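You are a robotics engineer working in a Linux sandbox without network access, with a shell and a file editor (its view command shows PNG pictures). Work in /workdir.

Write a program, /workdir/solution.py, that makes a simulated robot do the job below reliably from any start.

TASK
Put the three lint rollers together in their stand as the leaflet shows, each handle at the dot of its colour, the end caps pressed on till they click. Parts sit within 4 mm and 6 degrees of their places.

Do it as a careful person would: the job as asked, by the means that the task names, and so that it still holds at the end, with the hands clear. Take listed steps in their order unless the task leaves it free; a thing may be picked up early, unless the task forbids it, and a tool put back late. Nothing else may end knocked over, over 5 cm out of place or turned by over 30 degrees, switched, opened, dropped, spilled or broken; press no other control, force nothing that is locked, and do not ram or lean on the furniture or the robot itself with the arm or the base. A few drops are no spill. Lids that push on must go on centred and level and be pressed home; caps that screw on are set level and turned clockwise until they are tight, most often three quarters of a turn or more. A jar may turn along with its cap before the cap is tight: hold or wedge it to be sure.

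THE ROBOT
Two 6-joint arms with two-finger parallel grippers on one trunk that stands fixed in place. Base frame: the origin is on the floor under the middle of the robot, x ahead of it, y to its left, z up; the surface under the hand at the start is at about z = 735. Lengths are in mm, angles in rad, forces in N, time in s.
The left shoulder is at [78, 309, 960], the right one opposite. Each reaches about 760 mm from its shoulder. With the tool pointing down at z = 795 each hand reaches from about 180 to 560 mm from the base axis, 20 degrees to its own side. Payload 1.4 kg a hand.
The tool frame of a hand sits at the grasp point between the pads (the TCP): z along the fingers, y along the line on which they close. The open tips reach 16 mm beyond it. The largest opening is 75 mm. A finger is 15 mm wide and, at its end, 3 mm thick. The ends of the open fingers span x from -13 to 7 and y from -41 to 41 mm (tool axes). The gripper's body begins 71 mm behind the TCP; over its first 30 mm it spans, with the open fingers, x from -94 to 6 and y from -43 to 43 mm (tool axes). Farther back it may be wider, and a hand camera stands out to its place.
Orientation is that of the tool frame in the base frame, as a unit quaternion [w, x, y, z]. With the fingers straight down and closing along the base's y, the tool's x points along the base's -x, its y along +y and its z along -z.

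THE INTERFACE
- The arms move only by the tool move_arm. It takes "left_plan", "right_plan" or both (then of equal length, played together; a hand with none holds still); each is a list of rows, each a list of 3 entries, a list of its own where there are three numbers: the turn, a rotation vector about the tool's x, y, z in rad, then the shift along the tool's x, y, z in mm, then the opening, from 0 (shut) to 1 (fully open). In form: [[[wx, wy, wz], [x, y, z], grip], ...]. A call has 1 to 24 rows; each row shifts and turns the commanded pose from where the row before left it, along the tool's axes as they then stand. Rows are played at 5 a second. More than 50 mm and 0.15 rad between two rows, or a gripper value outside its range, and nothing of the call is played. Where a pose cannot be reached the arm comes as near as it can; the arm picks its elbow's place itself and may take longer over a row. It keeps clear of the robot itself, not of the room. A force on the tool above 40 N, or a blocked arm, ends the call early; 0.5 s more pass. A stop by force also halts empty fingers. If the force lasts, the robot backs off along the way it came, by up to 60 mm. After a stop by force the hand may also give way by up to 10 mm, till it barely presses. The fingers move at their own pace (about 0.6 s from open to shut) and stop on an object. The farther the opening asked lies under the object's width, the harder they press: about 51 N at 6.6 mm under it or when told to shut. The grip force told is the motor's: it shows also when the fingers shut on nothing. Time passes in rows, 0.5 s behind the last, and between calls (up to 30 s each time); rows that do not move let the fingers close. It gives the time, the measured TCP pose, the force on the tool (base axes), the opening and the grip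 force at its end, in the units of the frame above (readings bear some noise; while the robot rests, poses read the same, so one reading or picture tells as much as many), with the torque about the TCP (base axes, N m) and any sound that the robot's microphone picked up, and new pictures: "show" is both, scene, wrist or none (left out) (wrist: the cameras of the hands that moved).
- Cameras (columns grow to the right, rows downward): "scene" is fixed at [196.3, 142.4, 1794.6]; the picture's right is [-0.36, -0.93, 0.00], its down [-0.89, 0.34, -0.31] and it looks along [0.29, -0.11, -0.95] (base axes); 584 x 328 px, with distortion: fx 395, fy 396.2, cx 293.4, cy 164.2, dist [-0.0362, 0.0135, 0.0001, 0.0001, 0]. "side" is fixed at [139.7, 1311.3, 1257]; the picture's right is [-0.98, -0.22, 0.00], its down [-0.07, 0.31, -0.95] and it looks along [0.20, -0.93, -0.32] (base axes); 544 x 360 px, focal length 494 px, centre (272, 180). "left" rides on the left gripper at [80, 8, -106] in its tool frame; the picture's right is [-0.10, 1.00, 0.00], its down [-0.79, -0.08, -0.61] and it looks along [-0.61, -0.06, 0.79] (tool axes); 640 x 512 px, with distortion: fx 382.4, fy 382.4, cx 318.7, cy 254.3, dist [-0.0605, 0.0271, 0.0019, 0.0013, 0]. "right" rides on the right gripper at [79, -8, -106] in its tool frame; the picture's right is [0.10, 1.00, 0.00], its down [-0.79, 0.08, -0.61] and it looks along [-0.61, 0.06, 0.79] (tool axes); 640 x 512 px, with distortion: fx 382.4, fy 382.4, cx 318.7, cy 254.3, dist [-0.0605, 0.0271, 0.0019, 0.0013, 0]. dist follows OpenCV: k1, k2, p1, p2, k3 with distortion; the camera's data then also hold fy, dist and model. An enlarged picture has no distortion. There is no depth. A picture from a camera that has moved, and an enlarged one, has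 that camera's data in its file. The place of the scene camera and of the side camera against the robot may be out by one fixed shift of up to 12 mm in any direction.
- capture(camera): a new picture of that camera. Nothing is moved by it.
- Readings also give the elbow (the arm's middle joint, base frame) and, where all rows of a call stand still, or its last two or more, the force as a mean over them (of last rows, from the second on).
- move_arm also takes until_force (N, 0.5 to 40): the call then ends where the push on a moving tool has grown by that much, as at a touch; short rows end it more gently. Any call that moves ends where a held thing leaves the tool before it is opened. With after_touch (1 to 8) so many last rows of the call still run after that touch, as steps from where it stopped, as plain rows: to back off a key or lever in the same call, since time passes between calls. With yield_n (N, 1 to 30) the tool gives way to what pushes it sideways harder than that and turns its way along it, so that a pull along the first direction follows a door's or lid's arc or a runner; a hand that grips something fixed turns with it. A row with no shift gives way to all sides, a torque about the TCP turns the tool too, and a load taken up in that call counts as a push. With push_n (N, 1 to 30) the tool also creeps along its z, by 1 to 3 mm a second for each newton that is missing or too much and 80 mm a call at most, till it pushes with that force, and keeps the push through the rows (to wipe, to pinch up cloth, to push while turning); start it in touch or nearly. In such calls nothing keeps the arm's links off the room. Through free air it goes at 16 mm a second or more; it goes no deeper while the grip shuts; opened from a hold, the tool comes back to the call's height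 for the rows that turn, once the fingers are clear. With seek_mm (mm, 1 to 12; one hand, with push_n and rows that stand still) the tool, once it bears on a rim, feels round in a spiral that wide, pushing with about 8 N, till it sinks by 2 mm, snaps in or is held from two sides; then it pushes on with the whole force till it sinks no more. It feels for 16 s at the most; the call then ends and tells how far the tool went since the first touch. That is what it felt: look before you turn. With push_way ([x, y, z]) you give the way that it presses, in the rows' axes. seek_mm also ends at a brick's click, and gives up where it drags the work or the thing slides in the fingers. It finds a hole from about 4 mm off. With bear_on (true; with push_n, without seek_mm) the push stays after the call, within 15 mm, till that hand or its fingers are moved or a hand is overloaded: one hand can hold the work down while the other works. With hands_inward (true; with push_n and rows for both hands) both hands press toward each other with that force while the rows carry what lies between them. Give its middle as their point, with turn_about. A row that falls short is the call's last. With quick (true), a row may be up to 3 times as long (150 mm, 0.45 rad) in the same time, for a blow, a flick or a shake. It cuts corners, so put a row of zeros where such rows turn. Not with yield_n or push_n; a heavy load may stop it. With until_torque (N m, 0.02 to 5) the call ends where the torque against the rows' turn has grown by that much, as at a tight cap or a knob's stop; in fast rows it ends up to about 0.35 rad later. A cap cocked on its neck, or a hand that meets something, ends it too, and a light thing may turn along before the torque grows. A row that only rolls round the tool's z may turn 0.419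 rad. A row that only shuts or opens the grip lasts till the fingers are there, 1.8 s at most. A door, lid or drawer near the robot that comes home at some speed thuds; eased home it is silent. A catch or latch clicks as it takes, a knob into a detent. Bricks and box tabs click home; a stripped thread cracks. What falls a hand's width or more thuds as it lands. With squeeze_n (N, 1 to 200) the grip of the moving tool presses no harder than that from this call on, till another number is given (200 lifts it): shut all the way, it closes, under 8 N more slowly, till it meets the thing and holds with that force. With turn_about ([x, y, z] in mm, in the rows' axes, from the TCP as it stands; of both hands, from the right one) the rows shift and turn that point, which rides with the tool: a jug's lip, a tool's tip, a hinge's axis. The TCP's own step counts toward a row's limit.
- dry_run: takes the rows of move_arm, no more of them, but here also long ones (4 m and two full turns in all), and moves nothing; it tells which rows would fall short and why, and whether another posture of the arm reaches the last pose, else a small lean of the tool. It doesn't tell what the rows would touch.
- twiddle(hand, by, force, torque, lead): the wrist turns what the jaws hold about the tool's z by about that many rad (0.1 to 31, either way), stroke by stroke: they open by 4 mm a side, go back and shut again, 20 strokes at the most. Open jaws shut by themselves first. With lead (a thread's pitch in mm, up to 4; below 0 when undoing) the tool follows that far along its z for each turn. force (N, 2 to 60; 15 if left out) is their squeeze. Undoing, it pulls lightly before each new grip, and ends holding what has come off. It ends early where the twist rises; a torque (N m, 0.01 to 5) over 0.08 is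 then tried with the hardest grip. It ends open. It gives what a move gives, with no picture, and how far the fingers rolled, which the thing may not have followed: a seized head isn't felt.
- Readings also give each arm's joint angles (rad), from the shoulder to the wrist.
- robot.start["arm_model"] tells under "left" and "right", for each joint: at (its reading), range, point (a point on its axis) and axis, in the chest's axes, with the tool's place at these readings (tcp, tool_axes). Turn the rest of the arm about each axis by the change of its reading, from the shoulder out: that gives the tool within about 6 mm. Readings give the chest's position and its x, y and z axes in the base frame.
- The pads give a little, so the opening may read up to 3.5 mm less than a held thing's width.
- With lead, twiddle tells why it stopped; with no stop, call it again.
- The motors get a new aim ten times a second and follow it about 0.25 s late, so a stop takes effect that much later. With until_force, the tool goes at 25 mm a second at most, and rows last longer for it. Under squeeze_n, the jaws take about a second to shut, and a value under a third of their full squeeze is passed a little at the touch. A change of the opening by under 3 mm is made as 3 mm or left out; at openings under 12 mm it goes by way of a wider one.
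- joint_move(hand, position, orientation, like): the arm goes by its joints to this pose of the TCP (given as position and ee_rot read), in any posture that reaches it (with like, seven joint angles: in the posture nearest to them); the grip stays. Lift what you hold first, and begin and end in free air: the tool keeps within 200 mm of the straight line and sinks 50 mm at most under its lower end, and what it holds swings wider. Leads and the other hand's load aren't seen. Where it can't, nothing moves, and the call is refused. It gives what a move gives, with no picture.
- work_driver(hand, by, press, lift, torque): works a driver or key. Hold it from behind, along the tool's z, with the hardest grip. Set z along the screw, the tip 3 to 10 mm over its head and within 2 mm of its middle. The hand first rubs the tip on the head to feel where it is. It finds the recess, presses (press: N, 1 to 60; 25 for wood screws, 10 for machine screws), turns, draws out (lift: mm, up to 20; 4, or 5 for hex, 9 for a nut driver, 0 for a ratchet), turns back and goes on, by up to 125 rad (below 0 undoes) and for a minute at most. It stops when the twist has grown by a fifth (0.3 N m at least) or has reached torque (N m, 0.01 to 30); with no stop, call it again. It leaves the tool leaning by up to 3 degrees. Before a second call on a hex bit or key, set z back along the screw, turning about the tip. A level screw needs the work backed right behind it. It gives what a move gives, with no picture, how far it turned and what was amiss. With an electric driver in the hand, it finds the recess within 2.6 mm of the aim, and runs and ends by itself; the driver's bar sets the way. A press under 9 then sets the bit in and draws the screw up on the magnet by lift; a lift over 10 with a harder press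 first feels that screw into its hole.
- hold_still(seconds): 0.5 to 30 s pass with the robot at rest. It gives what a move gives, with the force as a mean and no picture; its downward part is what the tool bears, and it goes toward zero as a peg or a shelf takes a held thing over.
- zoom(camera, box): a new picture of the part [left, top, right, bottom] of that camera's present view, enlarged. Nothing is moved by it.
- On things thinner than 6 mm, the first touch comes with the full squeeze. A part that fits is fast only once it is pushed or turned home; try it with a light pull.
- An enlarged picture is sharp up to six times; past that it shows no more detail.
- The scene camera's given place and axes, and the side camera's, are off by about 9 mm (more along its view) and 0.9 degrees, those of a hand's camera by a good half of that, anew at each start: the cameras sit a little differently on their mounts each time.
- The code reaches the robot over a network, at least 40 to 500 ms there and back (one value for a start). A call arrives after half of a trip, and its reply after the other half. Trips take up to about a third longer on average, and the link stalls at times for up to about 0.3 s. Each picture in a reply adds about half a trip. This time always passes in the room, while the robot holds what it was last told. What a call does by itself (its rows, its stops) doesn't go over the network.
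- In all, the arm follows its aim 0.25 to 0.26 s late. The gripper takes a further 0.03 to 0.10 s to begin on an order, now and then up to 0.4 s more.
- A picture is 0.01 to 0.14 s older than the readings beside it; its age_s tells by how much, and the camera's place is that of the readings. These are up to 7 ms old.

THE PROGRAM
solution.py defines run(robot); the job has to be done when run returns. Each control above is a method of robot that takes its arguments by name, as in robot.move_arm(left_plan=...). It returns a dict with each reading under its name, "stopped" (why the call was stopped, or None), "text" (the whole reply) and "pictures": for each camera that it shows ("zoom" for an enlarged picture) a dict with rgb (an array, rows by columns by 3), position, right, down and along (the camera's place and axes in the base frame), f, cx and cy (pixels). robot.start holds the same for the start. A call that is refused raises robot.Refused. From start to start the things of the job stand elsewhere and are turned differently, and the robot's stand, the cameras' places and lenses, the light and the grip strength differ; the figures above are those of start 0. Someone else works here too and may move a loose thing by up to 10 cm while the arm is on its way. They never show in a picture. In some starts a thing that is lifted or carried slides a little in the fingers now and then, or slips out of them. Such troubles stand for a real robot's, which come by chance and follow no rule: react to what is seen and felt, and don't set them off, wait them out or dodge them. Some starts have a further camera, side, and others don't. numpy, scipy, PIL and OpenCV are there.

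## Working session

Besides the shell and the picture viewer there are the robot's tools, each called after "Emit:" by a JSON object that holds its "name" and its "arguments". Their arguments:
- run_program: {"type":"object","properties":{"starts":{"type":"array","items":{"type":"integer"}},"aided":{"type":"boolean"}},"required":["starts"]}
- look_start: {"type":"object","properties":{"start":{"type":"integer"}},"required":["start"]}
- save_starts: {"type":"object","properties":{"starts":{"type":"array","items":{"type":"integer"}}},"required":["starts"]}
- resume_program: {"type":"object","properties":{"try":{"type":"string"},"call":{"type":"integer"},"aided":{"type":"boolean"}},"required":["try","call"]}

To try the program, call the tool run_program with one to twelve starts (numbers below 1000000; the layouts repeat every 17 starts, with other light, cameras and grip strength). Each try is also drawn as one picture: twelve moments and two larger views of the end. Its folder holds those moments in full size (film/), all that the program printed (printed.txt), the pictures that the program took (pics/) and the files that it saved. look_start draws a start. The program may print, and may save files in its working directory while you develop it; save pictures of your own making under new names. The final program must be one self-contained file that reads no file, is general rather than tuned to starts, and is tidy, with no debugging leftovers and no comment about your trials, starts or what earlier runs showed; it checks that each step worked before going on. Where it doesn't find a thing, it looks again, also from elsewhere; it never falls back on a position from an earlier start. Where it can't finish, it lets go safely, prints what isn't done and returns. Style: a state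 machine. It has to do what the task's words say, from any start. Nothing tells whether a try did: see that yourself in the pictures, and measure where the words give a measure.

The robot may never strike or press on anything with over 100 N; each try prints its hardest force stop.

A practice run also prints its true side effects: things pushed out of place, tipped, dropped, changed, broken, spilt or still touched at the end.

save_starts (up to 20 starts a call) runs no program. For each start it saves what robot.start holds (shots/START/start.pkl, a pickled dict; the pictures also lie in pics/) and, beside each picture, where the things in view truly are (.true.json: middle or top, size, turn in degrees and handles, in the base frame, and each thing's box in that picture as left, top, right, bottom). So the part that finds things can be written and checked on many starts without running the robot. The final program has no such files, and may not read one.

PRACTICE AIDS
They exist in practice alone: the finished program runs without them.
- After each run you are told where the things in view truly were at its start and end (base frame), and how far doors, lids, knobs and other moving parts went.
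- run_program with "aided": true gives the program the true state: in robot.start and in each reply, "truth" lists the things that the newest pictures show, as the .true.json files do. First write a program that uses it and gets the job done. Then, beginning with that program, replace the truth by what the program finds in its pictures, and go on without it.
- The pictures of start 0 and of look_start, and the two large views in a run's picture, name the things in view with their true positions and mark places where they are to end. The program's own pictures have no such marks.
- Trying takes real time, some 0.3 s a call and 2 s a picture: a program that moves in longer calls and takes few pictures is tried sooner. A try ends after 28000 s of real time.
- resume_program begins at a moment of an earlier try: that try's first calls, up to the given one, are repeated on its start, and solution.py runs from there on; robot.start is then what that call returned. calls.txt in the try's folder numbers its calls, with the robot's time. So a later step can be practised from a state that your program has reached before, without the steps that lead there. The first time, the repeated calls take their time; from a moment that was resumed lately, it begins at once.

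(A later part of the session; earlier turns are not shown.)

```bash
cd /workdir; cat src/e_rig.py
```

```text
# ---------------------------------------------------------------- moving and looking

class Trouble(Exception):
    """A step did not work."""


def camera_pose(picture):
    U, _, V = np.linalg.svd(np.column_stack([picture["right"], picture["down"], picture["along"]]))
    return pose(U @ V, picture["position"])


class Rig:
    """The robot, with all that is known about it and about the things on the table."""

    def __init__(self, robot):
        self.robot, self.filter = robot, Filter()
        self.clutter, self.sounds, self.sightings, self.misses = np.zeros((0, 3)), [], [], []
        self.world = self.filter.add(Frame(np.eye(4)), np.zeros((6, 6)))
        self.scene = self.filter.add(Frame(camera_pose(robot.start["pictures"]["scene"])), spread((9, 9, 15), 1))
        self.arms = [Arm("left", 1), Arm("right", -1)]
        for arm in self.arms:
            self.filter.add(arm.parent, spread(8, 0.6))
            self.filter.add(arm, np.diag(Arm.ERRORS ** 2))
        self.parts = [self.filter.add(Part(kind, self.world), np.zeros((6, 6)))
                      for kind in ("stand", "leaflet") + tuple(np.repeat(STEPS, 3))]
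        self.read(robot.start)
        for arm in self.arms:
            arm.aim = arm.nominal(arm.q)
            arm.bracket = inv(arm.aim) @ camera_pose(robot.start["pictures"][arm.name])
            arm.camera = self.filter.add(Frame(arm.bracket, arm), spread((4, 4, 8), 0.7))

    def read(self, reply):
        for arm in self.arms:
            q = np.delete(reply[arm.name + "_joint angles"], 2)
            place = arm.nominal(q)[:3, 3]
            J = np.array([arm.nominal(q + d)[:3, 3] - place for d in 3e-4 * np.eye(6)]).T
            q += 3e-4 * J.T @ np.linalg.solve(J @ J.T + 0.1 ** 2 * np.eye(3), reply[arm.name + "_position"] - place)
            if arm.q is not None and np.abs(q - arm.q).max() > 1.5e-3:
                moved = np.abs(q - arm.q)
                arm.play = np.clip(arm.play + (q - arm.q) / 3e-3, -1, 1)
                self.filter.forget(slice(arm.at.start, arm.at.start + 6), np.diag(Arm.ERRORS[:6] ** 2))
                self.filter.loosen(slice(arm.at.start + 6, arm.at.start + 12), np.diag(moved) * (0.1 * DEG) ** 2)
            arm.q, arm.opening = q, reply[arm.name + "_opening"]
            arm.force, arm.squeeze = np.array(reply[arm.name + "_wrist_force"]), reply[arm.name + "_grip_force"]
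            arm.correct(0)
        self.sounds += re.findall(r"[a-z]+", str(reply.get("heard", "")))
        return reply

    def other(self, arm):
        return self.arms[arm is self.arms[0]]

    # ---- moving

    def play(self, arm, poses, **options):
        """Commands these poses, one a row. Tells why that was stopped, if it was."""
        for first in range(0, len(poses), 24):
            rows = []
            for T in poses[first:first + 24]:
                step, arm.aim = untwist(inv(arm.aim) @ T), T
                rows.append([step[3:].tolist(), step[:3].tolist(), arm.grip])
            reply = self.read(self.robot.move_arm(**{arm.name + "_plan": rows}, **options))
            if reply["stopped"] or "out of reach" in reply["text"]:
                arm.aim = arm.nominal(arm.q)
                return reply["stopped"] or "out of reach"
        return None

    def follow(self, arm, path, step=45.0, rest=0, **options):
        """Takes the joints through these angles, leading them against their friction, in rows of at most step mm."""
        poses, command, start = [], arm.inverse(arm.aim), arm.q
        for goal in path:
            arm.way = np.where(np.abs(goal - start) > 0.1 * DEG, np.sign(goal - start), arm.way)
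            if np.abs(start + arm.lead - command).max() > 0.3 * DEG and step < 45:
                poses += arm.steps(command, start + arm.lead, 45)
                command = start + arm.lead
            poses += arm.steps(command, goal + arm.lead, step)
            start, command = goal, goal + arm.lead
        return self.play(arm, poses + poses[-1:] * rest, **options)

    def nudge(self, arm, move, run_up=0.0, step=4.0):
        """Turns some joints by these angles while the others rest in the middle of their friction."""
        goal, moved = arm.q + move, move != 0
        arm.way = np.where(moved, np.sign(move if np.isscalar(run_up) else run_up), arm.way)
        end = goal + np.where(moved, arm.lead, arm.leads.mean(0))
        start = end - move if np.isscalar(run_up) else goal - run_up + arm.leads.mean(0)
        poses = arm.steps(arm.inverse(arm.aim), start, 45)
        stopped = self.play(arm, poses + poses[-1:] + arm.steps(start, end, step))
        return goal, moved, stopped

    def settle(self, arm, point, target, within, along_shoulder=False, tries=10):
        """Brings a point of the tool to within these bounds of the target, with the lightest joints that can.

        With along_shoulder it is enough that turning the shoulder would bring it there.
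        """
        for _ in range(tries):
            J, error = arm.levers(point), target - apply(arm.pose, point)
            rises = J[2] > 0
            if along_shoulder:
                flat = np.eye(3) - np.outer(J[:, 1] / J[2, 1], UP)
                J, error = flat @ J, flat @ error
            J, error = J / np.c_[list(within)], error / within
            if np.linalg.norm(error) < 1:
                return True
            for joints in ([4], [3], [3, 4], [2, 3], [2, 3, 4], [0, 2, 3], [0, 1, 2, 3]):
                move = np.zeros(6)
                move[joints] = np.linalg.solve(J[:, joints].T @ J[:, joints] + 100 * np.eye(len(joints)), J[:, joints].T @ error)
                if np.linalg.norm(error - J @ move) < 0.65 and np.abs(move).max() < 1.0 * DEG:
                    break
            goal, moved, _ = self.nudge(arm, move, np.where(rises, -1, 1) * (move != 0) * 0.9 * DEG)
            arm.learn(goal, moved)
        return False

    def push_down(self, arm, point, force):
        """Bears down on what is under a point of the tool, by loading each joint with its share, and eases off."""
        rest = arm.q + arm.leads.mean(0)
        loaded = rest - force * arm.levers(point)[2] / Arm.STIFFNESS
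        down = arm.steps(arm.inverse(arm.aim), loaded, 24)
        return self.play(arm, down + down[-1:] * 3 + arm.steps(loaded, rest, 24))

    def jump(self, arm, q):
        """Goes to these joint angles by an absolute command, which also tells the commanded pose anew."""
        T = arm.nominal(q)
        x, y, z, w = Rotation.from_matrix(T[:3, :3]).as_quat()
        self.read(self.robot.joint_move(hand=arm.name, position=T[:3, 3].tolist(), orientation=[w, x, y, z],
                                        like=np.insert(q, 2, 0).tolist()))
        arm.aim = T

    def set_opening(self, arm, opening, rows=3, **options):
        arm.grip = float(np.clip(opening / OPEN, 0, 1))
        return self.play(arm, [arm.aim] * rows, **options)

    def obstacles(self, *without):
        parts = [part for part in self.parts if not (part.lost or part in without or part.parent in self.arms)]
        return np.vstack([TRUNK.cloud] + [apply(part.pose, part.shape.cloud) for part in parts])

    @staticmethod
    def clearance(cloud, T, shape):
        """The gap between a shape at the pose T and the table or these points."""
        return min(shape.gap(cloud, T), apply(T, shape.points)[:, 2].min() - TABLE)

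    def room(self, arm, cloud, T, opening):
        load = self.clearance(cloud, T @ arm.held.T, arm.held.shape) if arm.held else 50
        return min(self.clearance(cloud, T, hand_shape(round(opening))), load)

    def route(self, arm, goal):
        """Joint angles that lead to the goal with the hand and its load clear of everything."""
        cloud = np.vstack([self.obstacles(), self.clutter])

        def gap(q):
            T = arm.at_joints(q)
            return self.room(arm, cloud, T, max(arm.opening, arm.grip * OPEN)), T[:3, 3]

        def free(a, b):
            at, length = 0.0, np.abs(b - a) @ (600, 600, 450, 250, 200, 140)
            while at < length:
                room, place = gap(a + (b - a) * at / length)
                if room < min([25] + [end - 2 + 0.15 * np.linalg.norm(place - spot) for end, spot in ends]):
                    return False
                at += max(room, 12)
            return True

        def aside(q, size):
            T = arm.nominal(q)
            inward = unit((arm.mount - T)[:3, 3] * (1, 1, 0))
            move = size * RNG.uniform((0.2, -0.2, -0.4), (1, 1, 0.4)) @ [UP, inward, np.cross(UP, inward)]
            q = arm.inverse(pose(rot(np.cross(UP, inward) * RNG.uniform(0, size / 400)) @ T[:3, :3], T[:3, 3] + move))
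            return q if arm.margin(q) > 0.05 else None

        ends = [gap(arm.q), gap(goal)]
        for size in np.r_[0, np.linspace(40, 260, 150)]:
            path = [arm.q] + [q for q in (aside(arm.q, size), aside(goal, size)) if size and q is not None] + [goal]
            if all(free(a, b) for a, b in zip(path, path[1:])):
                return path[1:]
        raise Trouble(f"no free way for the {arm.name} arm")

    def travel(self, arm, goal):
        self.jump(arm, np.clip(arm.q + arm.lead / 2, Arm.LOW + 0.01, Arm.HIGH - 0.01))
        stopped = self.follow(arm, self.route(arm, goal), rest=1)
        if stopped:
            raise Trouble(f"the {arm.name} arm was stopped on its way: {stopped}")

    def slide(self, arm, T, step=10.0, **options):
        """Moves the tool to T on a straight line."""
        start = arm.pose
        move = untwist(inv(start) @ T)
        count = 1 + int(np.linalg.norm(move * (1, 1, 1, 150, 150, 150)) / 30)
        return self.follow(arm, [arm.reach(start @ twist(move * k / count)) for k in range(1, count + 1)], step, **options)

    def back_off(self, arm, move):
        """Shifts the tool by as much of this move as the arm can reach."""
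        for share, inward in itertools.product((1, 0.7, 0.4), (0, 15)):
            T = shift(*(share * move + inward * unit((arm.mount - arm.pose)[:3, 3]))) @ arm.pose
            if arm.margin(arm.solve(T)) > 0.03:
                return self.slide(arm, T, step=15)
        return None

    # ---- looking

    def visible(self, view, camera, part):
        """The edges of the part that the camera can see, as a function of its pose in the camera's frame."""
        others = [(other.shape, inv(other.pose) @ part.pose) for other in self.parts if not (other is part or other.lost)]
        others.append((TRUNK, part.pose))

        def edges(T):
            eye = inv(T)[:3, 3]
            X, D = part.shape.edges(eye)
            seen = view.shows(view.pixels(apply(T, X))) & (apply(T, X)[:, 2] > 30)
            fingers = [(hand_shape(round(camera.parent.opening), False), camera.T @ T)] if camera.parent else []
            for shape, into in others + fingers:
                if seen.any():
                    seen[seen] = ~shape.hides(apply(into, X[seen]), apply(into, eye), 1.2)
            return X[seen], D[seen]
        return edges

    def see(self, view, camera, part):
        """Follows a part. True: it is seen; False: it is not where it should be; None: the picture does not tell."""
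        edges, guess = self.visible(view, camera, part), inv(camera.pose) @ part.pose
        doubt, slack = self.filter.doubt(camera, part), part.slack()
        fit = Fit(view, edges, guess, doubt)
        if fit.expected < 30:
            return None
        if not (fit.good and fit.share > 0.8 and fit.support > 0.4 and fit.surprise < 15):
            shifted = Fit(view, edges, guess, doubt + slack)
            better = not fit.good or shifted.share > fit.share + 0.08 or shifted.support > fit.support + 0.3
            enough = shifted.count > (80 if part.kind == "stand" else 25)
            if shifted.good and shifted.share > 0.7 and enough and (better or fit.surprise > 15):
                fit = shifted
                self.filter.loosen(part.at, slack)
            elif not fit.good:
                return None if max(fit.share, shifted.share) > 0.6 else False
        self.take_in(camera, part, fit)
        return True

    def take_in(self, camera, part, fit):
        telling = np.r_[np.ones(5), part.kind not in ROUND]
        self.filter.observe(camera, part, fit.T, fit.info * np.outer(telling, telling), fit.slope * telling)

    def see_fingers(self, view, arm):
        """Finds how the camera sits on the hand."""
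        fit = Fit(view, lambda T: finger_edges(arm.opening), inv(arm.camera.T), self.filter.doubt(arm.camera, arm))
        if fit.good:
            self.filter.observe(arm.camera, arm, fit.T, fit.info / 2, fit.slope / 2)
        return fit.good

    def capture(self, arm):
        """A picture from the hand, taken where the last readings put it."""
        for _ in range(6):
            picture = self.robot.capture(camera=arm.name)["pictures"][arm.name]
            moved = untwist(inv(arm.nominal(arm.q) @ arm.bracket) @ camera_pose(picture))
            if np.linalg.norm(moved[:3]) < 1.3 and np.linalg.norm(moved[3:]) < 0.25 * DEG:
                break
            say('      cap moved',np.round(tw(moved),2))
            self.read(self.robot.hold_still(seconds=0.5))
        return View(picture)

    def whole_scene(self):
        return View(self.robot.capture(camera="scene")["pictures"]["scene"])

    def look(self, arm, parts, fingers=False):
        """Follows these parts in a picture from the hand, and tells for each what see tells."""
        view = self.capture(arm)
        if fingers:
            self.see_fingers(view, arm)
        return {part: self.see(view, arm.camera, part) for part in parts if not part.lost}

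    def vantage(self, arm, point, distance, turn=0.0):
        """Takes the hand to where its camera sees this point clear of the fingers, if it can."""
        cloud, options = self.obstacles(), []
        for pitch, farther, aside in itertools.product(range(10, 60, 10), (0, 50, 110, 190), (0, -15, 15)):
            R = tool_axes(heading(point - arm.mount[:3, 3]) + (turn + aside) * DEG, pitch * DEG)
            T = pose(R, point - R @ (arm.camera.T[:3, 3] + (distance + farther) * unit(np.array([-0.33, 0, 1]))))
            options.append((abs(pitch - 20) + 0.5 * farther + abs(aside), T))
        for _, T in sorted(options, key=lambda option: option[0]):
            if arm.margin(arm.solve(T)) > 0.1 and self.room(arm, cloud, T, OPEN) > 30:
                self.travel(arm, arm.solve(T))
                return True
        return False

    def park(self, arm):
        yaw = arm.side * 65 * DEG
        goal = arm.inverse(pose(tool_axes(yaw, 15 * DEG), apply(arm.mount, rot(yaw * UP) @ (290, 0, 45))))
        if np.abs(goal - arm.q).max() > 0.05:
            self.travel(arm, goal)

    def miss(self, part):
        """Notes that a close look did not find the part, so that a thing which only resembles it is passed over."""
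        part.lost = True
        self.misses.append(part.middle)

    def find(self, view, camera, part):
        """Searches the table in the picture for a lost part."""
        before, options = part.pose, []
        for rest, turns in RESTS[part.kind]:
            for T in view.remember((part.kind, rest.tobytes()), sweep, camera.pose, part.shape, rest, turns):
                part.T, part.parent = T, self.world
                if any(np.linalg.norm(other.middle - part.middle) < 25 for other in self.parts if not other.lost):
                    continue
                ray = pose(turn_onto(UP, camera.pose[:3, 3] - part.middle), part.middle)
                depth = np.sqrt(self.filter.doubt(self.world, camera)[2, 2]) + 1
                cov = part.on_table(*SEARCH_DOUBT[part.kind]) + part.about(ray, (0, 0, depth), (1, 1, 0))
                fit = Fit(view, self.visible(view, camera, part), inv(camera.pose) @ T, cov)
                misses = sum(np.linalg.norm(place - part.middle) < 12 for place in self.misses)
                options.append((fit.good * fit.share - 0.06 * misses, fit, T))
        merit, fit, part.T = max(options + [(0.68, None, before)], key=lambda option: option[0])
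        if fit:
            self.filter.forget(part.at, part.on_table(25, 8))
            self.take_in(camera, part, fit)
            part.lost = False
            if part.kind != "leaflet":
                self.sightings.append((part.kind, part.pose if part.kind == "handle" else pose(p=part.middle)))
            if part.kind == "handle" or part.tints is None:
                colours = view.colours(view.pixels(apply(fit.T, SWATCHES.get(part.kind, np.zeros((1, 3))))))
                part.tints = colours / colours.sum(-1, keepdims=True)

    def note_clutter(self, view):
        """Takes whatever else shows more than a straight edge on the table to be an obstacle as high as a bottle."""
        field = view.field(1.5).copy()
        for part in self.parts:
            if not part.lost:
                u = view.pixels(apply(inv(self.scene.pose) @ part.pose, part.shape.points)).astype(np.int32)
                outline = cv2.convexHull(u)
                cv2.fillConvexPoly(field, outline, (0, 0))
                cv2.polylines(field, [outline], True, (0, 0), 60)
        strong = (np.linalg.norm(field, axis=-1) > 0.55).astype(np.float32)
        bent = cv2.blur(strong, (45, 45)) - np.linalg.norm(cv2.blur(unit(field) * strong[..., None], (45, 45)), axis=-1)
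        ground = box(np.arange(*AREA[0], 8.0), np.arange(*AREA[1], 8.0), [TABLE])
        u = view.pixels(apply(inv(self.scene.pose), ground))
        ground = ground[(sample(cv2.blur(strong, (13, 13)), u) > 0.12) & (sample(bent, u) > 0.025)]
        rays = self.scene.pose[:3, 3] - ground
        self.clutter = np.vstack([ground + rays * height / rays[:, 2:] for height in (10, 45, 80)])

    def overview(self, points):
        """One sharp picture from above of all around these points, pieced together from enlargements."""
        plain = View(self.robot.start["pictures"]["scene"])
        u = plain.pixels(apply(inv(self.scene.pose), points))
        u = u[plain.shows(u, 0)]
        scale = np.linalg.norm(self.scene.pose[:3, 3] - points.mean(0)) * 1.5 / plain.f[0]
        tile = plain.size / scale
        corner = np.clip(u.min(0) - 10, 0, plain.size - tile)
        cells = np.unique(((u - corner) // (tile - 6)).astype(int), axis=0)
        f, centre = plain.f[0] * scale, (plain.centre - corner) * scale
        size = tuple(int(n) for n in (cells.max(0) + 1) * (tile - 6) * scale + 30)
        canvas = np.zeros((size[1], size[0], 3), np.uint8)
        for cell in cells:
            low = np.clip(corner + cell * (tile - 6), 0, plain.size - tile - 1e-3)
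            piece = self.robot.zoom(camera="scene", box=np.r_[low, low + tile].tolist())["pictures"]["zoom"]
            k = f / piece["f"]
            M = np.array([[k, 0, centre[0] - k * piece["cx"]], [0, k, centre[1] - k * piece["cy"]]])
            cv2.warpAffine(piece["rgb"], M, size, canvas, cv2.INTER_CUBIC, cv2.BORDER_TRANSPARENT)
        return View({"rgb": canvas, "f": f, "cx": centre[0], "cy": centre[1]})
```

```bash
cd /workdir; cat src/f_plan.py dev/log.py dev/show.sh dev/stat.py dev/sub.py
```

```text
# ---------------------------------------------------------------- planning

# height: where on its axis the part is pinched; width: how thick it is there; mouth and seat: the heights at which
# its underside meets its support and comes to rest, over the stand's foot or the handle's; bevel: the depth of the lead-in.
Kind = collections.namedtuple("Kind", "height width opening squeeze mouth bevel seat")
KINDS = {"handle": Kind(142, 8, 30, 200, STAND_TOP, 4, 8),
         "spool": Kind(56, 23, 50, 22, HANDLE_LENGTH, 1, COLLAR_TOP),
         "refill": Kind(50, 38, 62, 12, COLLAR_TOP + SPOOL_HEIGHT, 1, COLLAR_TOP + FLANGE_TOP),
         "cap": Kind(8.5, 36, 56, 30, HANDLE_LENGTH, 1, COLLAR_TOP + SPOOL_HEIGHT)}
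# Points of the tool: where the pads take a thing, where they take a low one, and where a loosely held rod turns.
PAD, TIP, PIVOT = (-3, 0, 2), (0, 0, 11), (-6, 0, 11)

# grasp: the tool's pose that takes the part; rest: where it is put on the table, if not straight on the stand.
Plan = collections.namedtuple("Plan", "merit arm grasp rest")
NO_PLAN = Plan(-np.inf, None, None, None)


def best(options):
    """The option whose first entry, its merit, is the highest."""
    return max(options, key=lambda option: option[0], default=NO_PLAN)


def turned(part, T, angle):
    """The pose T turned about the vertical through the part's middle."""
    middle = apply(T, part.shape.centre)
    return shift(*middle) @ pose(rot(angle * UP)) @ shift(*-middle) @ T


class Planner:
    """Finds how to bring one part from where it is to its place."""

    def __init__(self, rig, part, place):
        self.rig, self.part, self.kind, self.place = rig, part, KINDS[part.kind], place
        self.cloud = rig.obstacles(part)

    def merit(self, arm, poses, opening):
        """How well these tool poses suit the arm, by the room its joints and its hand have."""
        if arm.margin(arm.inverse(poses[0])) < -0.1:
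            return -np.inf
        margin = min(arm.margin(arm.solve(T, 1)) for T in poses)
        hand = hand_shape(opening)
        heights = apply(poses[0], hand.points)[:, 2] - TABLE
        if margin < 0.06 or heights[hand.points[:, 2] < 0].min() < 6:
            return -np.inf
        gap, unknown = (min(hand.gap(cloud, T) for T in poses) for cloud in (self.cloud, self.rig.clutter))
        if gap < 4:
            return -np.inf
        aside = angle_between(poses[0][:3, 1], np.cross(UP, (poses[0] - arm.mount)[:3, 3])) / DEG
        return min(margin, 0.2) * 50 + min(margin, 0.45) * 20 + min(gap, 20) + 0.7 * np.clip(unknown, -20, 15) - 0.08 * aside

    def tool_at(self, T, yaw, pitch):
        """The tool's pose that pinches the part when that has the pose T."""
        point = apply(T, (0, 0, self.kind.height))
        low = self.part.kind in ("handle", "cap") or point[2] < TABLE + 25
        return pose(tool_axes(yaw, pitch * DEG), point) @ inv(shift(*(TIP if low else PAD)))

    def grasps(self, arm, T):
        """For each way of holding the part, the merit and the tool's pose that take it best from the pose T."""
        if abs(T[2, 2]) > 0.9:
            groups = [heading((T - arm.mount)[:3, 3]) + np.array([0, -15, 15, -30, 30, -50, 50, -70, 70, -95, 95]) * DEG]
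        else:
            groups = [[heading(T[:3, 2])], [heading(-T[:3, 2])]]
        found = []
        for yaws, pitch in itertools.product(groups, (-28, -20, -10, 0, 8, 15, 22, 30, 38, 46, 55)):
            tools = [self.tool_at(T, yaw, pitch) for yaw in yaws]
            found.append(best((self.merit(arm, [tool, shift(z=35) @ tool, tool @ shift(z=-65)], self.kind.opening), tool)
                              for tool in tools))
        return [option for option in found if option[0] > -np.inf]

    def put(self, arm, hold, T, lift, turns):
        """The merit and the best of these turns of the pose T, for a tool that has the pose hold on the part."""
        options = []
        for turn in turns:
            tool = turned(self.part, T, turn * DEG) @ hold
            options.append((self.merit(arm, [tool, shift(z=lift) @ tool, tool @ shift(z=-60)], self.kind.width + 16), turn))
        return best(options)

    def put_on(self, arm, hold):
        """The merit and the turn for the part's place on the stand."""
        turns = range(0, 360, 180 if self.part.kind == "handle" else 15)
        merit, turn = self.put(arm, hold, self.place(self.kind.seat), self.kind.mouth + 32 - self.kind.seat, turns)
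        pitch = np.arctan2(-hold[2, 0], -hold[2, 2]) / DEG
        return merit - 0.15 * abs(pitch - 18) - max(0, -pitch) if -25 < pitch < 62 else -np.inf, turn

    def raising(self, arm, tool, T):
        """Joint angles that raise a lying handle's rod with its butt on the table, till it hangs as its socket needs it."""
        butt, pivot, rod = apply(T, (0, 0, 5)) - 4 * UP, apply(tool, PIVOT), T[:3, 2]
        across, pitch = np.cross(rod, UP), np.arcsin(tool[:3, 2] @ rod) / DEG
        top = self.place(STAND_TOP + 35)
        leans = [lean for lean, side in itertools.product(range(25, 60, 5), (1, -1))
                 if arm.margin(arm.solve(self.tool_at(top, heading(side * top[:3, 1]), lean), 1)) > 0.2]
        if not leans or tool[:3, 0] @ rod > 0:
            return None

        def waypoint(angle, tilt, drag):
            raised = shift(*(butt - (5 * angle * DEG + drag) * rod)) @ pose(rot(across * angle * DEG)) @ shift(*-butt)
            at = pose(rot(across * tilt * DEG) @ tool[:3, :3], apply(raised, pivot)) @ inv(shift(*PIVOT))
            q = arm.solve(at, 2)
            clear = min(self.part.shape.gap(self.cloud, raised @ T), hand_shape(8).gap(self.cloud, at)) > 6
            return q if clear and arm.margin(q) > 0.04 else None

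        for last, drag in sorted(itertools.product(range(-10, 35, 5), range(0, 150, 30)), key=lambda way: 8 * way[0] + way[1]):
            path = []
            for k in np.linspace(1, 0.1, 7):
                path.insert(0, waypoint(k * min(last + 90 - leans[0], 80), k * k * (last - pitch), k * drag))
                if path[0] is None:
                    break
            else:
                return path
        return None

    def direct(self, T):
        """The best plan that takes the part from the pose T straight to the stand."""
        plans = []
        for arm in self.rig.arms:
            grasps = self.grasps(arm, T)
            if self.part.kind == "handle":
                grasps = sorted(((merit - 25 * tool[:3, 2] @ T[:3, 2], tool) for merit, tool in grasps), key=lambda g: -g[0])
                plans += itertools.islice((Plan(merit, arm, tool, None) for merit, tool in grasps
                                           if self.raising(arm, tool, T)), 1)
            elif T[2, 2] > 0.9:
                pairs = [(merit, self.put_on(arm, inv(T) @ tool)[0], tool) for merit, tool in grasps]
                plans += [Plan(0.7 * min(a, b) + 0.3 * max(a, b), arm, tool, None) for a, b, tool in pairs]
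        return best(plans)

    def free_spots(self, count):
        """Clear places on the table, between those where things have been found."""
        cloud = np.vstack([self.cloud, self.rig.clutter])
        ends = np.array([T[:2, 3] for _, T in self.rig.sightings])[RNG.integers(len(self.rig.sightings), size=(400, 2))]
        spots = ends[:, 0] + RNG.random((400, 1)) * (ends[:, 1] - ends[:, 0])
        room = np.array([np.linalg.norm(cloud[:, :2] - spot, axis=1).min() for spot in spots])
        far = np.max([np.linalg.norm(spots - arm.mount[:2, 3], axis=1) for arm in self.rig.arms], 0)
        chosen = []
        for k in np.argsort(0.15 * far - np.minimum(room, 75)):
            if len(chosen) < count and room[k] > 32 and all(np.linalg.norm(spots[k] - other) > 40 for other in chosen):
                chosen.append(spots[k])
        return chosen

    def resting(self, R, spot):
        """The pose of the part on the table with these axes and its middle over this spot."""
        return pose(R, [*(spot - (R @ self.part.shape.centre)[:2]), TABLE - (self.part.shape.points @ R[2]).min()])

    def rests(self):
        """Poses on the table from which the part is easy to take."""
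        part = self.part
        if part.kind != "handle":
            return [self.resting(turn_onto(part.pose[:3, 2], UP) @ part.pose[:3, :3], spot) for spot in self.free_spots(6)]
        cloud = np.vstack([self.cloud, self.rig.clutter])
        homes = [T @ pose(rot(np.pi * UP * (T[2, 1] * part.pose[2, 1] < 0))) for kind, T in self.rig.sightings if kind == "handle"]
        return [T for T in homes[:3] if part.shape.gap(cloud, T) > 12]

    def carry(self, grasps, T, turns):
        """The best plan that moves the part to the pose T on the table, turned by one of these angles."""
        plans = []
        for arm, merit, tool in grasps:
            other, turn = self.put(arm, inv(self.part.pose) @ tool, T, 35, turns)
            plans.append(Plan(min(merit, other), arm, tool, turned(self.part, T, turn * DEG)))
        return best(plans)

    def plan(self):
        """Straight to the stand where that goes well, else by way of a better place or posture on the table."""
        part = self.part
        direct = self.direct(part.pose)
        if direct.merit > 20:
            return direct
        grasps = [(arm, merit, tool) for arm in self.rig.arms for merit, tool in self.grasps(arm, part.pose)]
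        grasps = sorted(grasps, key=lambda grasp: -grasp[1])
        enough = max(direct.merit, 0) + 5
        for T in self.rests() * bool(grasps):
            plan = self.carry(grasps, T, [0] if part.kind == "handle" else range(0, 360, 20))
            if plan.merit > (enough if direct.arm else -20) and self.direct(plan.rest).merit > enough:
                return plan
        if direct.merit > -np.inf or part.upright or not grasps:
            return direct
        return self.turn_round(grasps)

    def turn_round(self, grasps):
        """The plan that turns a lying part as far as it can toward the heading at which it is easiest to take."""
        part, cloud = self.part, np.vstack([self.cloud, self.rig.clutter])
        for aside in (0, 30, -30, 60, -60, 90, -90):
            for spot in self.free_spots(8):
                way = (spot - self.rig.arms[0].mount[:2, 3]) * (1 if part.kind == "handle" else -1)
                turn = heading(way) + aside * DEG - heading(part.pose[:3, 2])
                T = self.resting(rot(turn * UP) @ part.pose[:3, :3], spot)
                if np.cos(turn) < 0.8 and part.shape.gap(cloud, T) > 15:
                    plan = self.carry(grasps, T, [0])
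                    if plan.merit > 0:
                        return plan
        return NO_PLAN
# ---- development only
import pickle,time,os,sys,traceback
np.set_printoptions(precision=2,suppress=True,linewidth=220)
LOG=open('dev.txt','w');SHOTS=[];CUR={}
def say(*a):
    print(*[f'{x:.2f}' if isinstance(x,(float,np.floating)) else x for x in a],file=LOG,flush=True)
def tw(d): return np.r_[d[:3],d[3:]/DEG]
class Spy:
    def __init__(s,robot): s.r=robot;s.start=robot.start;s.Refused=robot.Refused;s.n=0;s.t=0;s.truth=robot.start.get('truth');s.last=robot.start
    def __getattr__(s,name):
        def call(**k):
            out=getattr(s.r,name)(**k);s.n+=1
            if 'truth' in out: s.truth=out['truth']
            if 'time' in out and 'left_position' in out: s.t=out['time'];s.last=out
            extra=[l for l in out['text'].split('\n') if not l.startswith(('left_','right_','time','chest','left j','right j','truth'))] if name not in('capture','zoom') else []
            if out.get('stopped') or extra: say(f'   #{s.n} {name}',out.get('stopped'),'|',' '.join(extra)[:300])
            if out.get('pictures'): CUR['pic']=list(out['pictures'].values())[0]
            return out
        return call
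_capture=Rig.capture
def capture(self,arm,*a,**k):
    v=_capture(self,arm,*a,**k);name=arm.name;v.n=self.robot.n;v.marks=[];v.pic=CUR['pic'];v.arm=name;v.opening=arm.opening;v.mount=arm.camera.T.copy();flush();SHOTS.append(v);return v
Rig.capture=capture
def flush():
    while SHOTS:
        v=SHOTS.pop();im=v.rgb.copy()
        for name,T,X,good in v.marks:
            for p in v.pixels(apply(T,X)): cv2.circle(im,(int(p[0]*8),int(p[1]*8)),7,(0,255,0) if good else (255,0,255),-1,cv2.LINE_AA,3)
        cv2.imwrite(f'v{v.n:04d}.jpg',im[...,::-1],[1,85])
        pickle.dump(dict(pic={**v.pic,'rgb':cv2.imencode('.png',v.rgb)[1]},marks=v.marks,arm=v.arm,opening=v.opening,mount=v.mount),open(f'v{v.n:04d}.pkl','wb'))
_Fit=Fit.__init__
def fit_init(self,*a,**k):
    _Fit(self,*a,**k);CUR.setdefault('fits',[]).append(self)
Fit.__init__=fit_init
def name_of(r,p): return p.kind+str([q for q in r.parts if q.kind==p.kind].index(p))
def report(view,name,good):
    fits=CUR.get('fits',[])
    if not fits: return
    f=max(fits,key=lambda f:f.share)
    if hasattr(view,'marks'): view.marks.append((name,f.T,f.edges(f.T)[0],good))
    say(f'     v{getattr(view,"n",0)} {name} {good}',' '.join(f'[{f.count} {f.share:.2f} u{f.support:.2f} s{f.surprise:.0f}]' for f in fits),np.round(tw(untwist(inv(f.guess)@f.T)),1))
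_see=Rig.see
def see(self,view,camera,part,*a,**k):
    CUR['fits']=[];good=_see(self,view,camera,part,*a,**k)
    if good is not None or CUR['fits'][0].expected>=30: report(view,name_of(self,part),good)
    return good
Rig.see=see
_sf=Rig.see_fingers
def see_fingers(self,view,arm):
    CUR['fits']=[];good=_sf(self,view,arm);report(view,'fingers',good);return good
Rig.see_fingers=see_fingers
def side(r,P,z=5,cam='side'):
    c=r.robot.start['pictures'].get(cam)
    if c is None: return
    d=np.array(P)-c['position'];H,W=c['rgb'].shape[:2]
    u=c['cx']+c['f']*(d@c['right'])/(d@c['along']);v=c['cy']+c['f']*(d@c['down'])/(d@c['along'])
    u=np.clip(u,W/z/2,W-W/z/2-.01);v=np.clip(v,H/z/2,H-H/z/2-.01)
    p=r.robot.zoom(camera=cam,box=[float(b) for b in(u-W/z/2,v-H/z/2,u+W/z/2,v+H/z/2)])['pictures']['zoom']
    cv2.imwrite(f's{r.robot.n:04d}.jpg',p['rgb'][...,::-1])

def watch(r,P,z=4):
    state(r,JOB.arm,'  watch')
    if os.path.exists('/workdir/tmp/zoom'): side(r,P,z)
def state(r,a,tag):
    extra=''
    if a.held:
        h=a.held;extra=f'| in hand {np.round(apply(h.T,(0,0,KINDS[h.kind].height)),1)} a{np.degrees(np.arctan2(-h.T[0,2],-h.T[2,2])):.0f} tilt {np.degrees(np.arccos(min(1,h.pose[2,2]))):.1f}'
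        if JOB.socket is not None and np.linalg.norm(JOB.place(0)[:2,3]-h.pose[:2,3])<30:
            z=JOB.height();extra+=f' off {np.round((h.pose-JOB.place(min(z,KINDS[h.kind].mouth)))[:2,3],1)} h{z:.1f}'
    say(f'#{r.robot.n} t{r.robot.t}',tag,a.name[0],np.round(a.pose[:3,3]),'p%.0f'%np.degrees(np.arccos(-a.pose[2,2])),'o',a.opening,'g',r.robot.last[a.name+'_grip_force'],'F',a.force,extra)
def traced(name):
    f=getattr(Job,name)
    def g(self):
        state(self.rig,self.arm,name.upper()+(' '+name_of(self.rig,self.part) if self.part else ''))
        if name in SNAP: snap(self,name)
        try: return f(self)
        except Trouble as t: say('!!!! TROUBLE',t);raise
    g.__name__=name;setattr(Job,name,g)
for _n in 'survey bring choose calibrate fetch raise_handle lift set_down put_back insert seat check recover finish search press give_up inspect'.split():
    if hasattr(Job,_n): traced(_n)
_plan=Planner.plan
def plan(self):
    t=time.process_time();p=_plan(self);say('   plan',name_of(self.rig,self.part),np.round(self.part.middle),p.merit,p.arm and p.arm.name,'' if p.grasp is None else 'pitch %.0f yaw %.0f'%(np.degrees(np.arctan2(-p.grasp[2,0],-p.grasp[2,2])),np.degrees(heading(p.grasp[:3,1]))-90),'' if p.rest is None else np.round(p.rest[:3,3]),'cpu',time.process_time()-t);return p
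Planner.plan=plan
_settle=Rig.settle
def settle(self,arm,point,target,*a,**k):
    n=self.robot.n;e=apply(arm.pose,point)-target;ok=_settle(self,arm,point,target,*a,**k);say('   settle',ok,(self.robot.n-n),np.round(e,1),'->',np.round(apply(arm.pose,point)-target,1));return ok
Rig.settle=settle
_find=Rig.find
def find(self,view,camera,part):
    CUR['fits']=[];_find(self,view,camera,part);say('   find',name_of(self,part),not part.lost,np.round(part.middle),np.sort([round(f.share,2) for f in CUR['fits']])[::-1][:5])
Rig.find=find
_clutter=Rig.note_clutter
def note_clutter(self,view):
    _clutter(self,view);n=self.robot.n;cv2.imwrite(f'over{n:04d}.png',view.rgb[...,::-1]);pickle.dump(dict(f=view.f[0],cx=view.centre[0],cy=view.centre[1],T=camera_pose(self.robot.start['pictures']['scene']),T2=self.scene.pose),open(f'over{n:04d}.pkl','wb'))
    im=view.rgb.copy();C=inv(self.scene.pose)
    for p in view.pixels(apply(C,self.clutter)): cv2.circle(im,(int(p[0]),int(p[1])),3,(255,0,255),-1)
    for part in self.parts:
        if not part.lost:
            for p in view.pixels(apply(C@part.pose,part.shape.edges(inv(C@part.pose)[:3,3])[0])): cv2.circle(im,(int(p[0]),int(p[1])),2,(0,255,0),-1)
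    cv2.imwrite(f'map{n:04d}.jpg',cv2.resize(im[...,::-1],None,fx=.6,fy=.6,interpolation=cv2.INTER_AREA))
Rig.note_clutter=note_clutter
SNAP=('choose','bring','insert','seat','recover','press','check','survey')
class Pk(pickle.Pickler):
    def persistent_id(s,o):
        if isinstance(o,Spy): return 'spy'
        if isinstance(o,Shape): return 'S'+[k for k in SHAPES if SHAPES[k] is o][0]
        if isinstance(o,type) and globals().get(o.__name__) is o: return 'C'+o.__name__
class Un(pickle.Unpickler):
    def persistent_load(s,i): return s.spy if i=='spy' else SHAPES[i[1:]] if i[0]=='S' else globals()[i[1:]]
    def find_class(s,m,n): return globals()[n] if n in('Plan','Job','Rig','Filter','Frame','Arm','Part','View') else super().find_class(m,n)
def snap(job,name):
    try:
        with open(f'job{job.rig.robot.n:04d}_{name}.pkl','wb') as f: Pk(f).dump(job)
    except Exception as e: say('snap failed',repr(e)[:200])
def restore(robot):
    """resume: /workdir/tmp/resume names a job pickle"""
    path=open('/workdir/tmp/resume').read().strip();spy=Spy(robot);base=os.path.basename(path)
    spy.n=int(base[3:7]);spy.t=robot.start.get('time',0);spy.start=pickle.load(open(os.path.dirname(path)+'/first.pkl','rb'));spy.last=spy.start
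    pickle.dump(spy.start,open('first.pkl','wb'))
    u=Un(open(path,'rb'));u.spy=spy;job=u.load()
    for a in job.rig.arms:
        if not hasattr(a,'bracket'): a.bracket=inv(a.nominal(np.delete(spy.start[a.name+'_joint angles'],2)))@camera_pose(spy.start['pictures'][a.name])
    job.rig.sounds=getattr(job.rig,'sounds',[])
    return job,base[8:-4]
def run(robot):
    global JOB
    t0=time.time()
    try:
        if robot.start.get('time',1)>0:
            JOB,first=restore(robot)
            if 'experiment' in globals(): experiment(JOB)
            else: JOB.run(getattr(JOB,first))
        else:
            pickle.dump(robot.start,open('first.pkl','wb'));JOB=Job(Spy(robot));JOB.run(JOB.survey)
    except Exception: say(traceback.format_exc())
    flush();say('END real',time.time()-t0)
def side_check(job):
    """lateral offset (along the side picture's right) between the held part's foot and the support's top, by the side camera"""
    r=job.rig;part=job.part;c=r.robot.start['pictures'].get('side')
    if c is None: return
    side(r,part.pose[:3,3],6);v=View(CUR['pic']);cam=Frame(camera_pose(c));res=[]
    roller=job.rollers[job.socket];sup=roller[-1] if roller else None
    if sup is None: return
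    f0=Fit(v,r.visible(v,cam,sup),inv(cam.pose)@sup.pose,sup.about(pose(p=sup.middle),15,1));C=sup.pose@inv(f0.T);cam=Frame(C)
    for p,z in((part,0),(roller[0],170) if part.kind!='refill' else (roller[1],79)):
        f=Fit(v,r.visible(v,cam,p),inv(C)@p.pose,p.about(pose(p=apply(p.pose,(0,0,z))),2.5,1));res.append((apply(f.T,(0,0,z))-apply(f.guess,(0,0,z)),f.count,f.share))
    say('   SIDE err(right,down)',(res[0][0]-res[1][0])[:2],[(x[1],round(x[2],2)) for x in res],f0.share)
#!/bin/bash
# show.sh [run] : condensed log
d=${1:-$(ls -d /workdir/runs/* | tail -1)}; [ -d "$d" ] || d=$(ls -d /workdir/runs/$1* | tail -1)
grep -v -E "^ +v[0-9]+ \w+ True \[[^]]*\] \[ *-?[0-9.]+ +-?[0-9.]+ +-?[0-9.]+ +-?[0-9.]+ +-?[0-9.]+ +-?[0-9.]+ *\]$" $d/dev.txt | grep -v "^   find" | tr -s ' ' | sed 's/; the commanded pose now.*//' | cut -c1-175
import sys,glob,re
for d in sorted(sum([glob.glob(f'/workdir/runs/{p}*') for p in sys.argv[1:]],[])):
    L=open(d+'/dev.txt').read().split('\n');out=[];cur=None
    for i,l in enumerate(L):
        m=re.match(r'#(\d+) t\S+ ([A-Z_]+) (\w+)',l)
        if m:
            if m[2]=='INSERT': cur=[m[3][0]+m[3][-1]+'#'+m[1]];out.append(cur);n=0
            elif m[2] not in('PRESS',): cur=None if m[2]!='INSERT' else cur
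            if m[2]=='RAISE_HANDLE': pass
        if cur is not None:
            if l.startswith('   settle'):
                if 'False' in l: cur.append('x')
                else:
                    w=[x for x in L[i+1:i+6] if 'watch' in x and ' h' in x]
                    if len(w)>1: cur.append(w[1].split(' h')[-1])
            if l.startswith('   push') and 'snap' in l: cur.append('F'+l.split()[1])
        if l.startswith('!!!!'): out.append(['!'+l[13:45]])
    print(d.split('/')[-1],' | '.join(' '.join(c) for c in out))
A,B,C,D,E,F=['/workdir/src/'+n for n in('a_head.py','b_shapes.py','c_vision.py','d_model.py','e_rig.py','f_plan.py')];G='/workdir/src/g_job.py'
L='/workdir/dev/log.py'
def sub(path,a,b,n=1):
    s=open(path).read();assert s.count(a)>=1,(path,a);open(path,'w').write(s.replace(a,b) if n==0 else s.replace(a,b,n))
def between(path,a,b,new):
    s=open(path).read();i=s.index(a);j=s.index(b,i);open(path,'w').write(s[:i]+new+s[j:])
```

```bash
cd /workdir; for d in runs/029* runs/030*; do echo $d; grep -E "pinch|RAISE_HANDLE|slipped|BRING handle|PUT_BACK|light hold" $d/dev.txt | sed -E 's/.*pinch ([0-9.]+) ([0-9.]+) ([0-9.]+)/(\1 \2 \3)/; s/.*RAISE_HANDLE.* p([0-9]+) .*in hand (\[[^]]*\]) (a-?[0-9]+).*/R p\1 \2 \3/; s/.*(BRING|PUT_BACK).* p([0-9]+) .*in hand (\[[^]]*\]) (a-?[0-9]+) (tilt [0-9.]+).*/-> \1 p\2 \3 \4 \5@/; s/.*TROUBLE.*/SLIP@/' | tr '\n' ' ' | tr -s ' ' | tr '@' '\n'; done; cat dev/x3.py
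```

```text
runs/029_start14
(7.70 8.20 0.00) (7.55 8.40 0.10) (7.40 7.70 4.70) (7.55 7.70 3.30) (7.70 7.70 2.10) (7.85 7.70 1.30) R p8 [-1.6 -0. 10.6] a98 (7.85 7.90 0.20) (7.70 8.20 0.20) (7.55 8.20 0.00) (7.40 8.40 0.10) (7.25 7.70 4.30) (7.40 7.70 3.30) (7.55 7.70 2.00) (7.70 7.70 1.10) R p14 [-3.2 0. 10.5] a104 -> PUT_BACK p16 [-5.6 -0.1 21.2] a30 tilt 13.4
 (7.70 7.70 3.10) (7.85 7.70 2.60) (8.00 7.70 1.60) R p7 [ 0.8 -0. 11.2] a97 (8.00 8.90 0.00) (7.85 7.70 1.50) R p8 [-0.3 -0. 10.7] a98 -> PUT_BACK p17 [-3.4 0.1 -1.8] a24 tilt 7.5
 runs/029_start2
(7.70 7.70 2.90) (7.85 7.80 2.00) (8.00 7.80 1.30) R p14 [-1.7 0. 10.7] a105 (8.00 8.10 0.10) (7.85 8.10 0.40) (7.70 8.10 0.00) (7.55 8.10 0.00) (7.40 8.20 0.10) (7.25 7.50 5.60) (7.40 7.50 4.60) (7.55 7.80 3.10) (7.70 7.80 1.80) (7.85 7.80 1.30) R p8 [-1.9 0. 9.8] a98 (7.85 8.10 0.10) (7.70 8.10 0.10) (7.55 8.10 0.40) (7.40 7.80 1.80) (7.55 7.80 1.00) R p0 [-1.2 0. 10.4] a90 runs/030_start11
(7.70 8.10 0.80) R p21 [-2.2 -0. 11.3] a111 SLIP
 (7.70 8.10 0.20) (7.55 8.10 0.00) (7.40 8.10 0.10) (7.25 7.50 6.40) (7.40 7.50 4.10) (7.55 7.80 2.70) (7.70 7.80 1.80) (7.85 7.80 1.70) (8.00 7.80 1.30) R p7 [-1.7 0. 10. ] a97 -> BRING p9 [-3.6 -0.1 14.8] a27 tilt 36.6
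 (8.00 7.80 0.50) (7.85 7.80 0.20) (7.70 7.80 0.40) (7.55 7.80 0.30) (7.40 7.80 0.90) R p22 [-0.9 0. 10.8] a111 SLIP
 (7.40 7.50 3.70) (7.55 7.50 3.10) (7.70 7.50 2.90) (7.85 7.80 2.90) (8.00 7.80 1.40) R p15 [-0.8 0. 11. ] a105 -> PUT_BACK p10 [ 0.1 0. 11.2] a96 tilt 106.1
 (8.00 7.80 1.10) R p14 [-0.1 0. 10.6] a104 -> BRING p10 [-3.2 0.2 18. ] a30 tilt 39.5
 runs/030_start14
(7.70 8.20 0.00) (7.55 8.40 0.00) (7.40 7.70 4.50) (7.55 7.70 2.40) (7.70 7.70 1.80) (7.85 7.70 1.50) R p7 [-1.9 0. 10.2] a97 -> BRING p10 [-4.4 0. 15.9] a29 tilt 39.0
 (7.85 7.90 0.80) R p14 [-1.5 0. 9.4] a104 SLIP
 (7.85 7.90 0.00) (7.70 7.90 0.00) (7.55 7.90 0.10) (7.40 8.20 0.10) (7.25 8.20 0.00) (7.10 7.40 6.40) (7.25 7.70 3.00) (7.40 7.70 2.00) (7.55 7.70 1.40) R p11 [-1. 0. 10.3] a79 -> BRING p10 [-3.9 -0.2 16.4] a26 tilt 35.9
 (7.55 7.90 0.20) (7.40 7.70 1.10) R p8 [-2.4 0. 9. ] a98 SLIP
 (7.40 7.70 2.30) (7.55 7.70 0.60) (7.40 7.70 0.90) R p1 [-0.2 -0. 11.3] a89 SLIP
 (7.40 7.70 3.20) (7.55 7.70 1.90) (7.70 7.70 0.80) R p0 [-1.6 0. 9.1] a90 -> BRING p10 [-3.5 0. 14.6] a27 tilt 36.6
 runs/030_start3
(7.70 7.40 3.90) (7.85 7.80 2.80) (8.00 7.80 2.60) (8.15 7.80 2.50) (8.30 9.20 0.20) (8.15 8.50 0.00) (8.00 7.80 2.60) (8.15 7.80 3.00) (8.30 9.20 0.10) (8.15 8.50 0.10) (8.00 8.90 0.10) (7.85 7.80 0.10) SLIP
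 (7.70 8.10 0.50) (7.55 8.10 0.60) (7.40 7.80 0.60) (7.25 7.00 42.20) (7.40 7.00 42.20) (7.55 8.10 0.00) (7.40 7.00 42.10) (7.55 8.10 0.40) (7.40 7.00 41.80) (7.55 7.80 2.00) (7.70 7.80 1.60) R p14 [-2.5 -0. 10.5] a104 -> BRING p10 [-3.9 0.1 16.6] a29 tilt 38.6
 (7.70 7.80 1.20) R p15 [-0.3 -0. 9.4] a105 -> BRING p10 [-5.7 -0.2 22.6] a30 tilt 39.5
 (7.70 7.80 1.70) (7.85 7.80 1.80) (8.00 7.80 1.70) (8.15 7.80 1.90) (8.30 7.80 1.90) (8.45 7.80 0.70) R p15 [-0.6 -0. 11.1] a105 -> BRING p10 [-2.4 0.2 17.4] a28 tilt 38.3
 runs/030_start7
(7.70 8.00 1.40) R p15 [-0.4 -0. 10.8] a105 -> BRING p0 [-1.4 0.1 18.5] a33 tilt 32.8
 (7.70 8.00 1.70) (7.85 8.00 1.00) R p8 [-1.5 0. 7.6] a98 -> BRING p10 [-3. -0. 12.8] a27 tilt 37.2
 (7.85 8.00 0.10) (7.70 8.00 0.20) (7.55 8.00 0.10) (7.40 8.40 0.10) (7.25 7.60 4.90) (7.40 7.60 4.00) (7.55 8.00 2.30) (7.70 8.00 2.00) (7.85 8.00 1.60) R p21 [-1. 0. 9.7] a112 -> BRING p10 [-4.9 -0.1 19.5] a31 tilt 41.5
 def main(robot):
    r=boot(robot);a=r.arms[0];st=r.parts[0]
    for d,p,y in((420,20,0),(330,25,-15)):
        vantage(r,a,st.pose[:3,3],d,p,y);look(r,a,[st],fingers=True)
    say('errors',a.errors[6:12]/DEG,'mount',a.camera.T[:3,3])
    hs=[p for p in r.parts if p.kind=='handle']
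    for h,z,sq in zip(hs,(150,115,150),(1,1,4)):
        say('=====',h.name,z,sq)
        vantage(r,a,apply(h.pose,(0,0,85)),280,10);look(r,a,hs)
        P=apply(h.pose,(0,0,z));yaw=heading(h.pose[:3,2])
        for pitch in range(10,60,5):
            G=pose(tool_axes(yaw,pitch*DEG),P)@shift(z=-11)
            if a.margin(a.solve(shift(z=80)@G))>.08: break
        say('pitch',pitch);a.grip=.4
        r.travel(a,a.solve(shift(z=40)@G));look(r,a,[h])
        P=apply(h.pose,(0,0,z));G=pose(tool_axes(heading(h.pose[:3,2]),pitch*DEG),P)@shift(z=-11)
        settle(r,a,shift(z=8)@G,(0,0,12));look(r,a,[h])
        settle(r,a,G,(0,0,12));state(r,a,'at grasp')
        r.set_opening(a,0,6,squeeze_n=sq);state(r,a,'shut')
        r.filter.attach(h,a);a.held=h;look(r,a,[h]);side(r,P+(-50,0,40),4)
        foot=apply(h.pose,(0,0,0));T0=a.pose;sd=np.cross(h.pose[:3,2],UP);off=T0[:3,3]-P
        for ang in (20,45,70,90):
            Rr=rot(sd*ang*DEG);T=pose(rot(sd*max(0,ang-30)*.4*DEG)@T0[:3,:3],foot+Rr@(P-foot)+off+(0,0,20*(ang==90)))
            r.slide(a,T,step=8,rest=1);side(r,P+(-50,0,60),4)
            v=r.capture(a);keep=h.T;best=None
            for t in np.arange(-10,41,10)*DEG:
                C=pose(p=(0,0,10));h.T=C@pose(rot([0,-t,0]))@inv(C)@keep
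                f=Fit(v,r.visible(v,a.camera,h),inv(a.camera.pose)@h.pose,spread((4,8,6),(5,3,6)))
                if best is None or f.count*f.share>best.count*best.share: best=f
            CUR['fits']=[best];report(v,'held',best.good);h.T=a.camera.T@best.T if best.share>.7 else keep;state(r,a,f'arc {ang}')
        for ang in (70,45,20,2):
            Rr=rot(sd*ang*DEG);T=pose(rot(sd*max(0,ang-30)*.4*DEG)@T0[:3,:3],foot+Rr@(P-foot)+off+[5,0,0]);r.slide(a,T,step=12)
        r.set_opening(a,30);r.filter.attach(h,r.world);a.held=None;h.lost=True;hs=[p for p in hs if p is not h]
        r.slide(a,shift(z=60)@a.pose)
```

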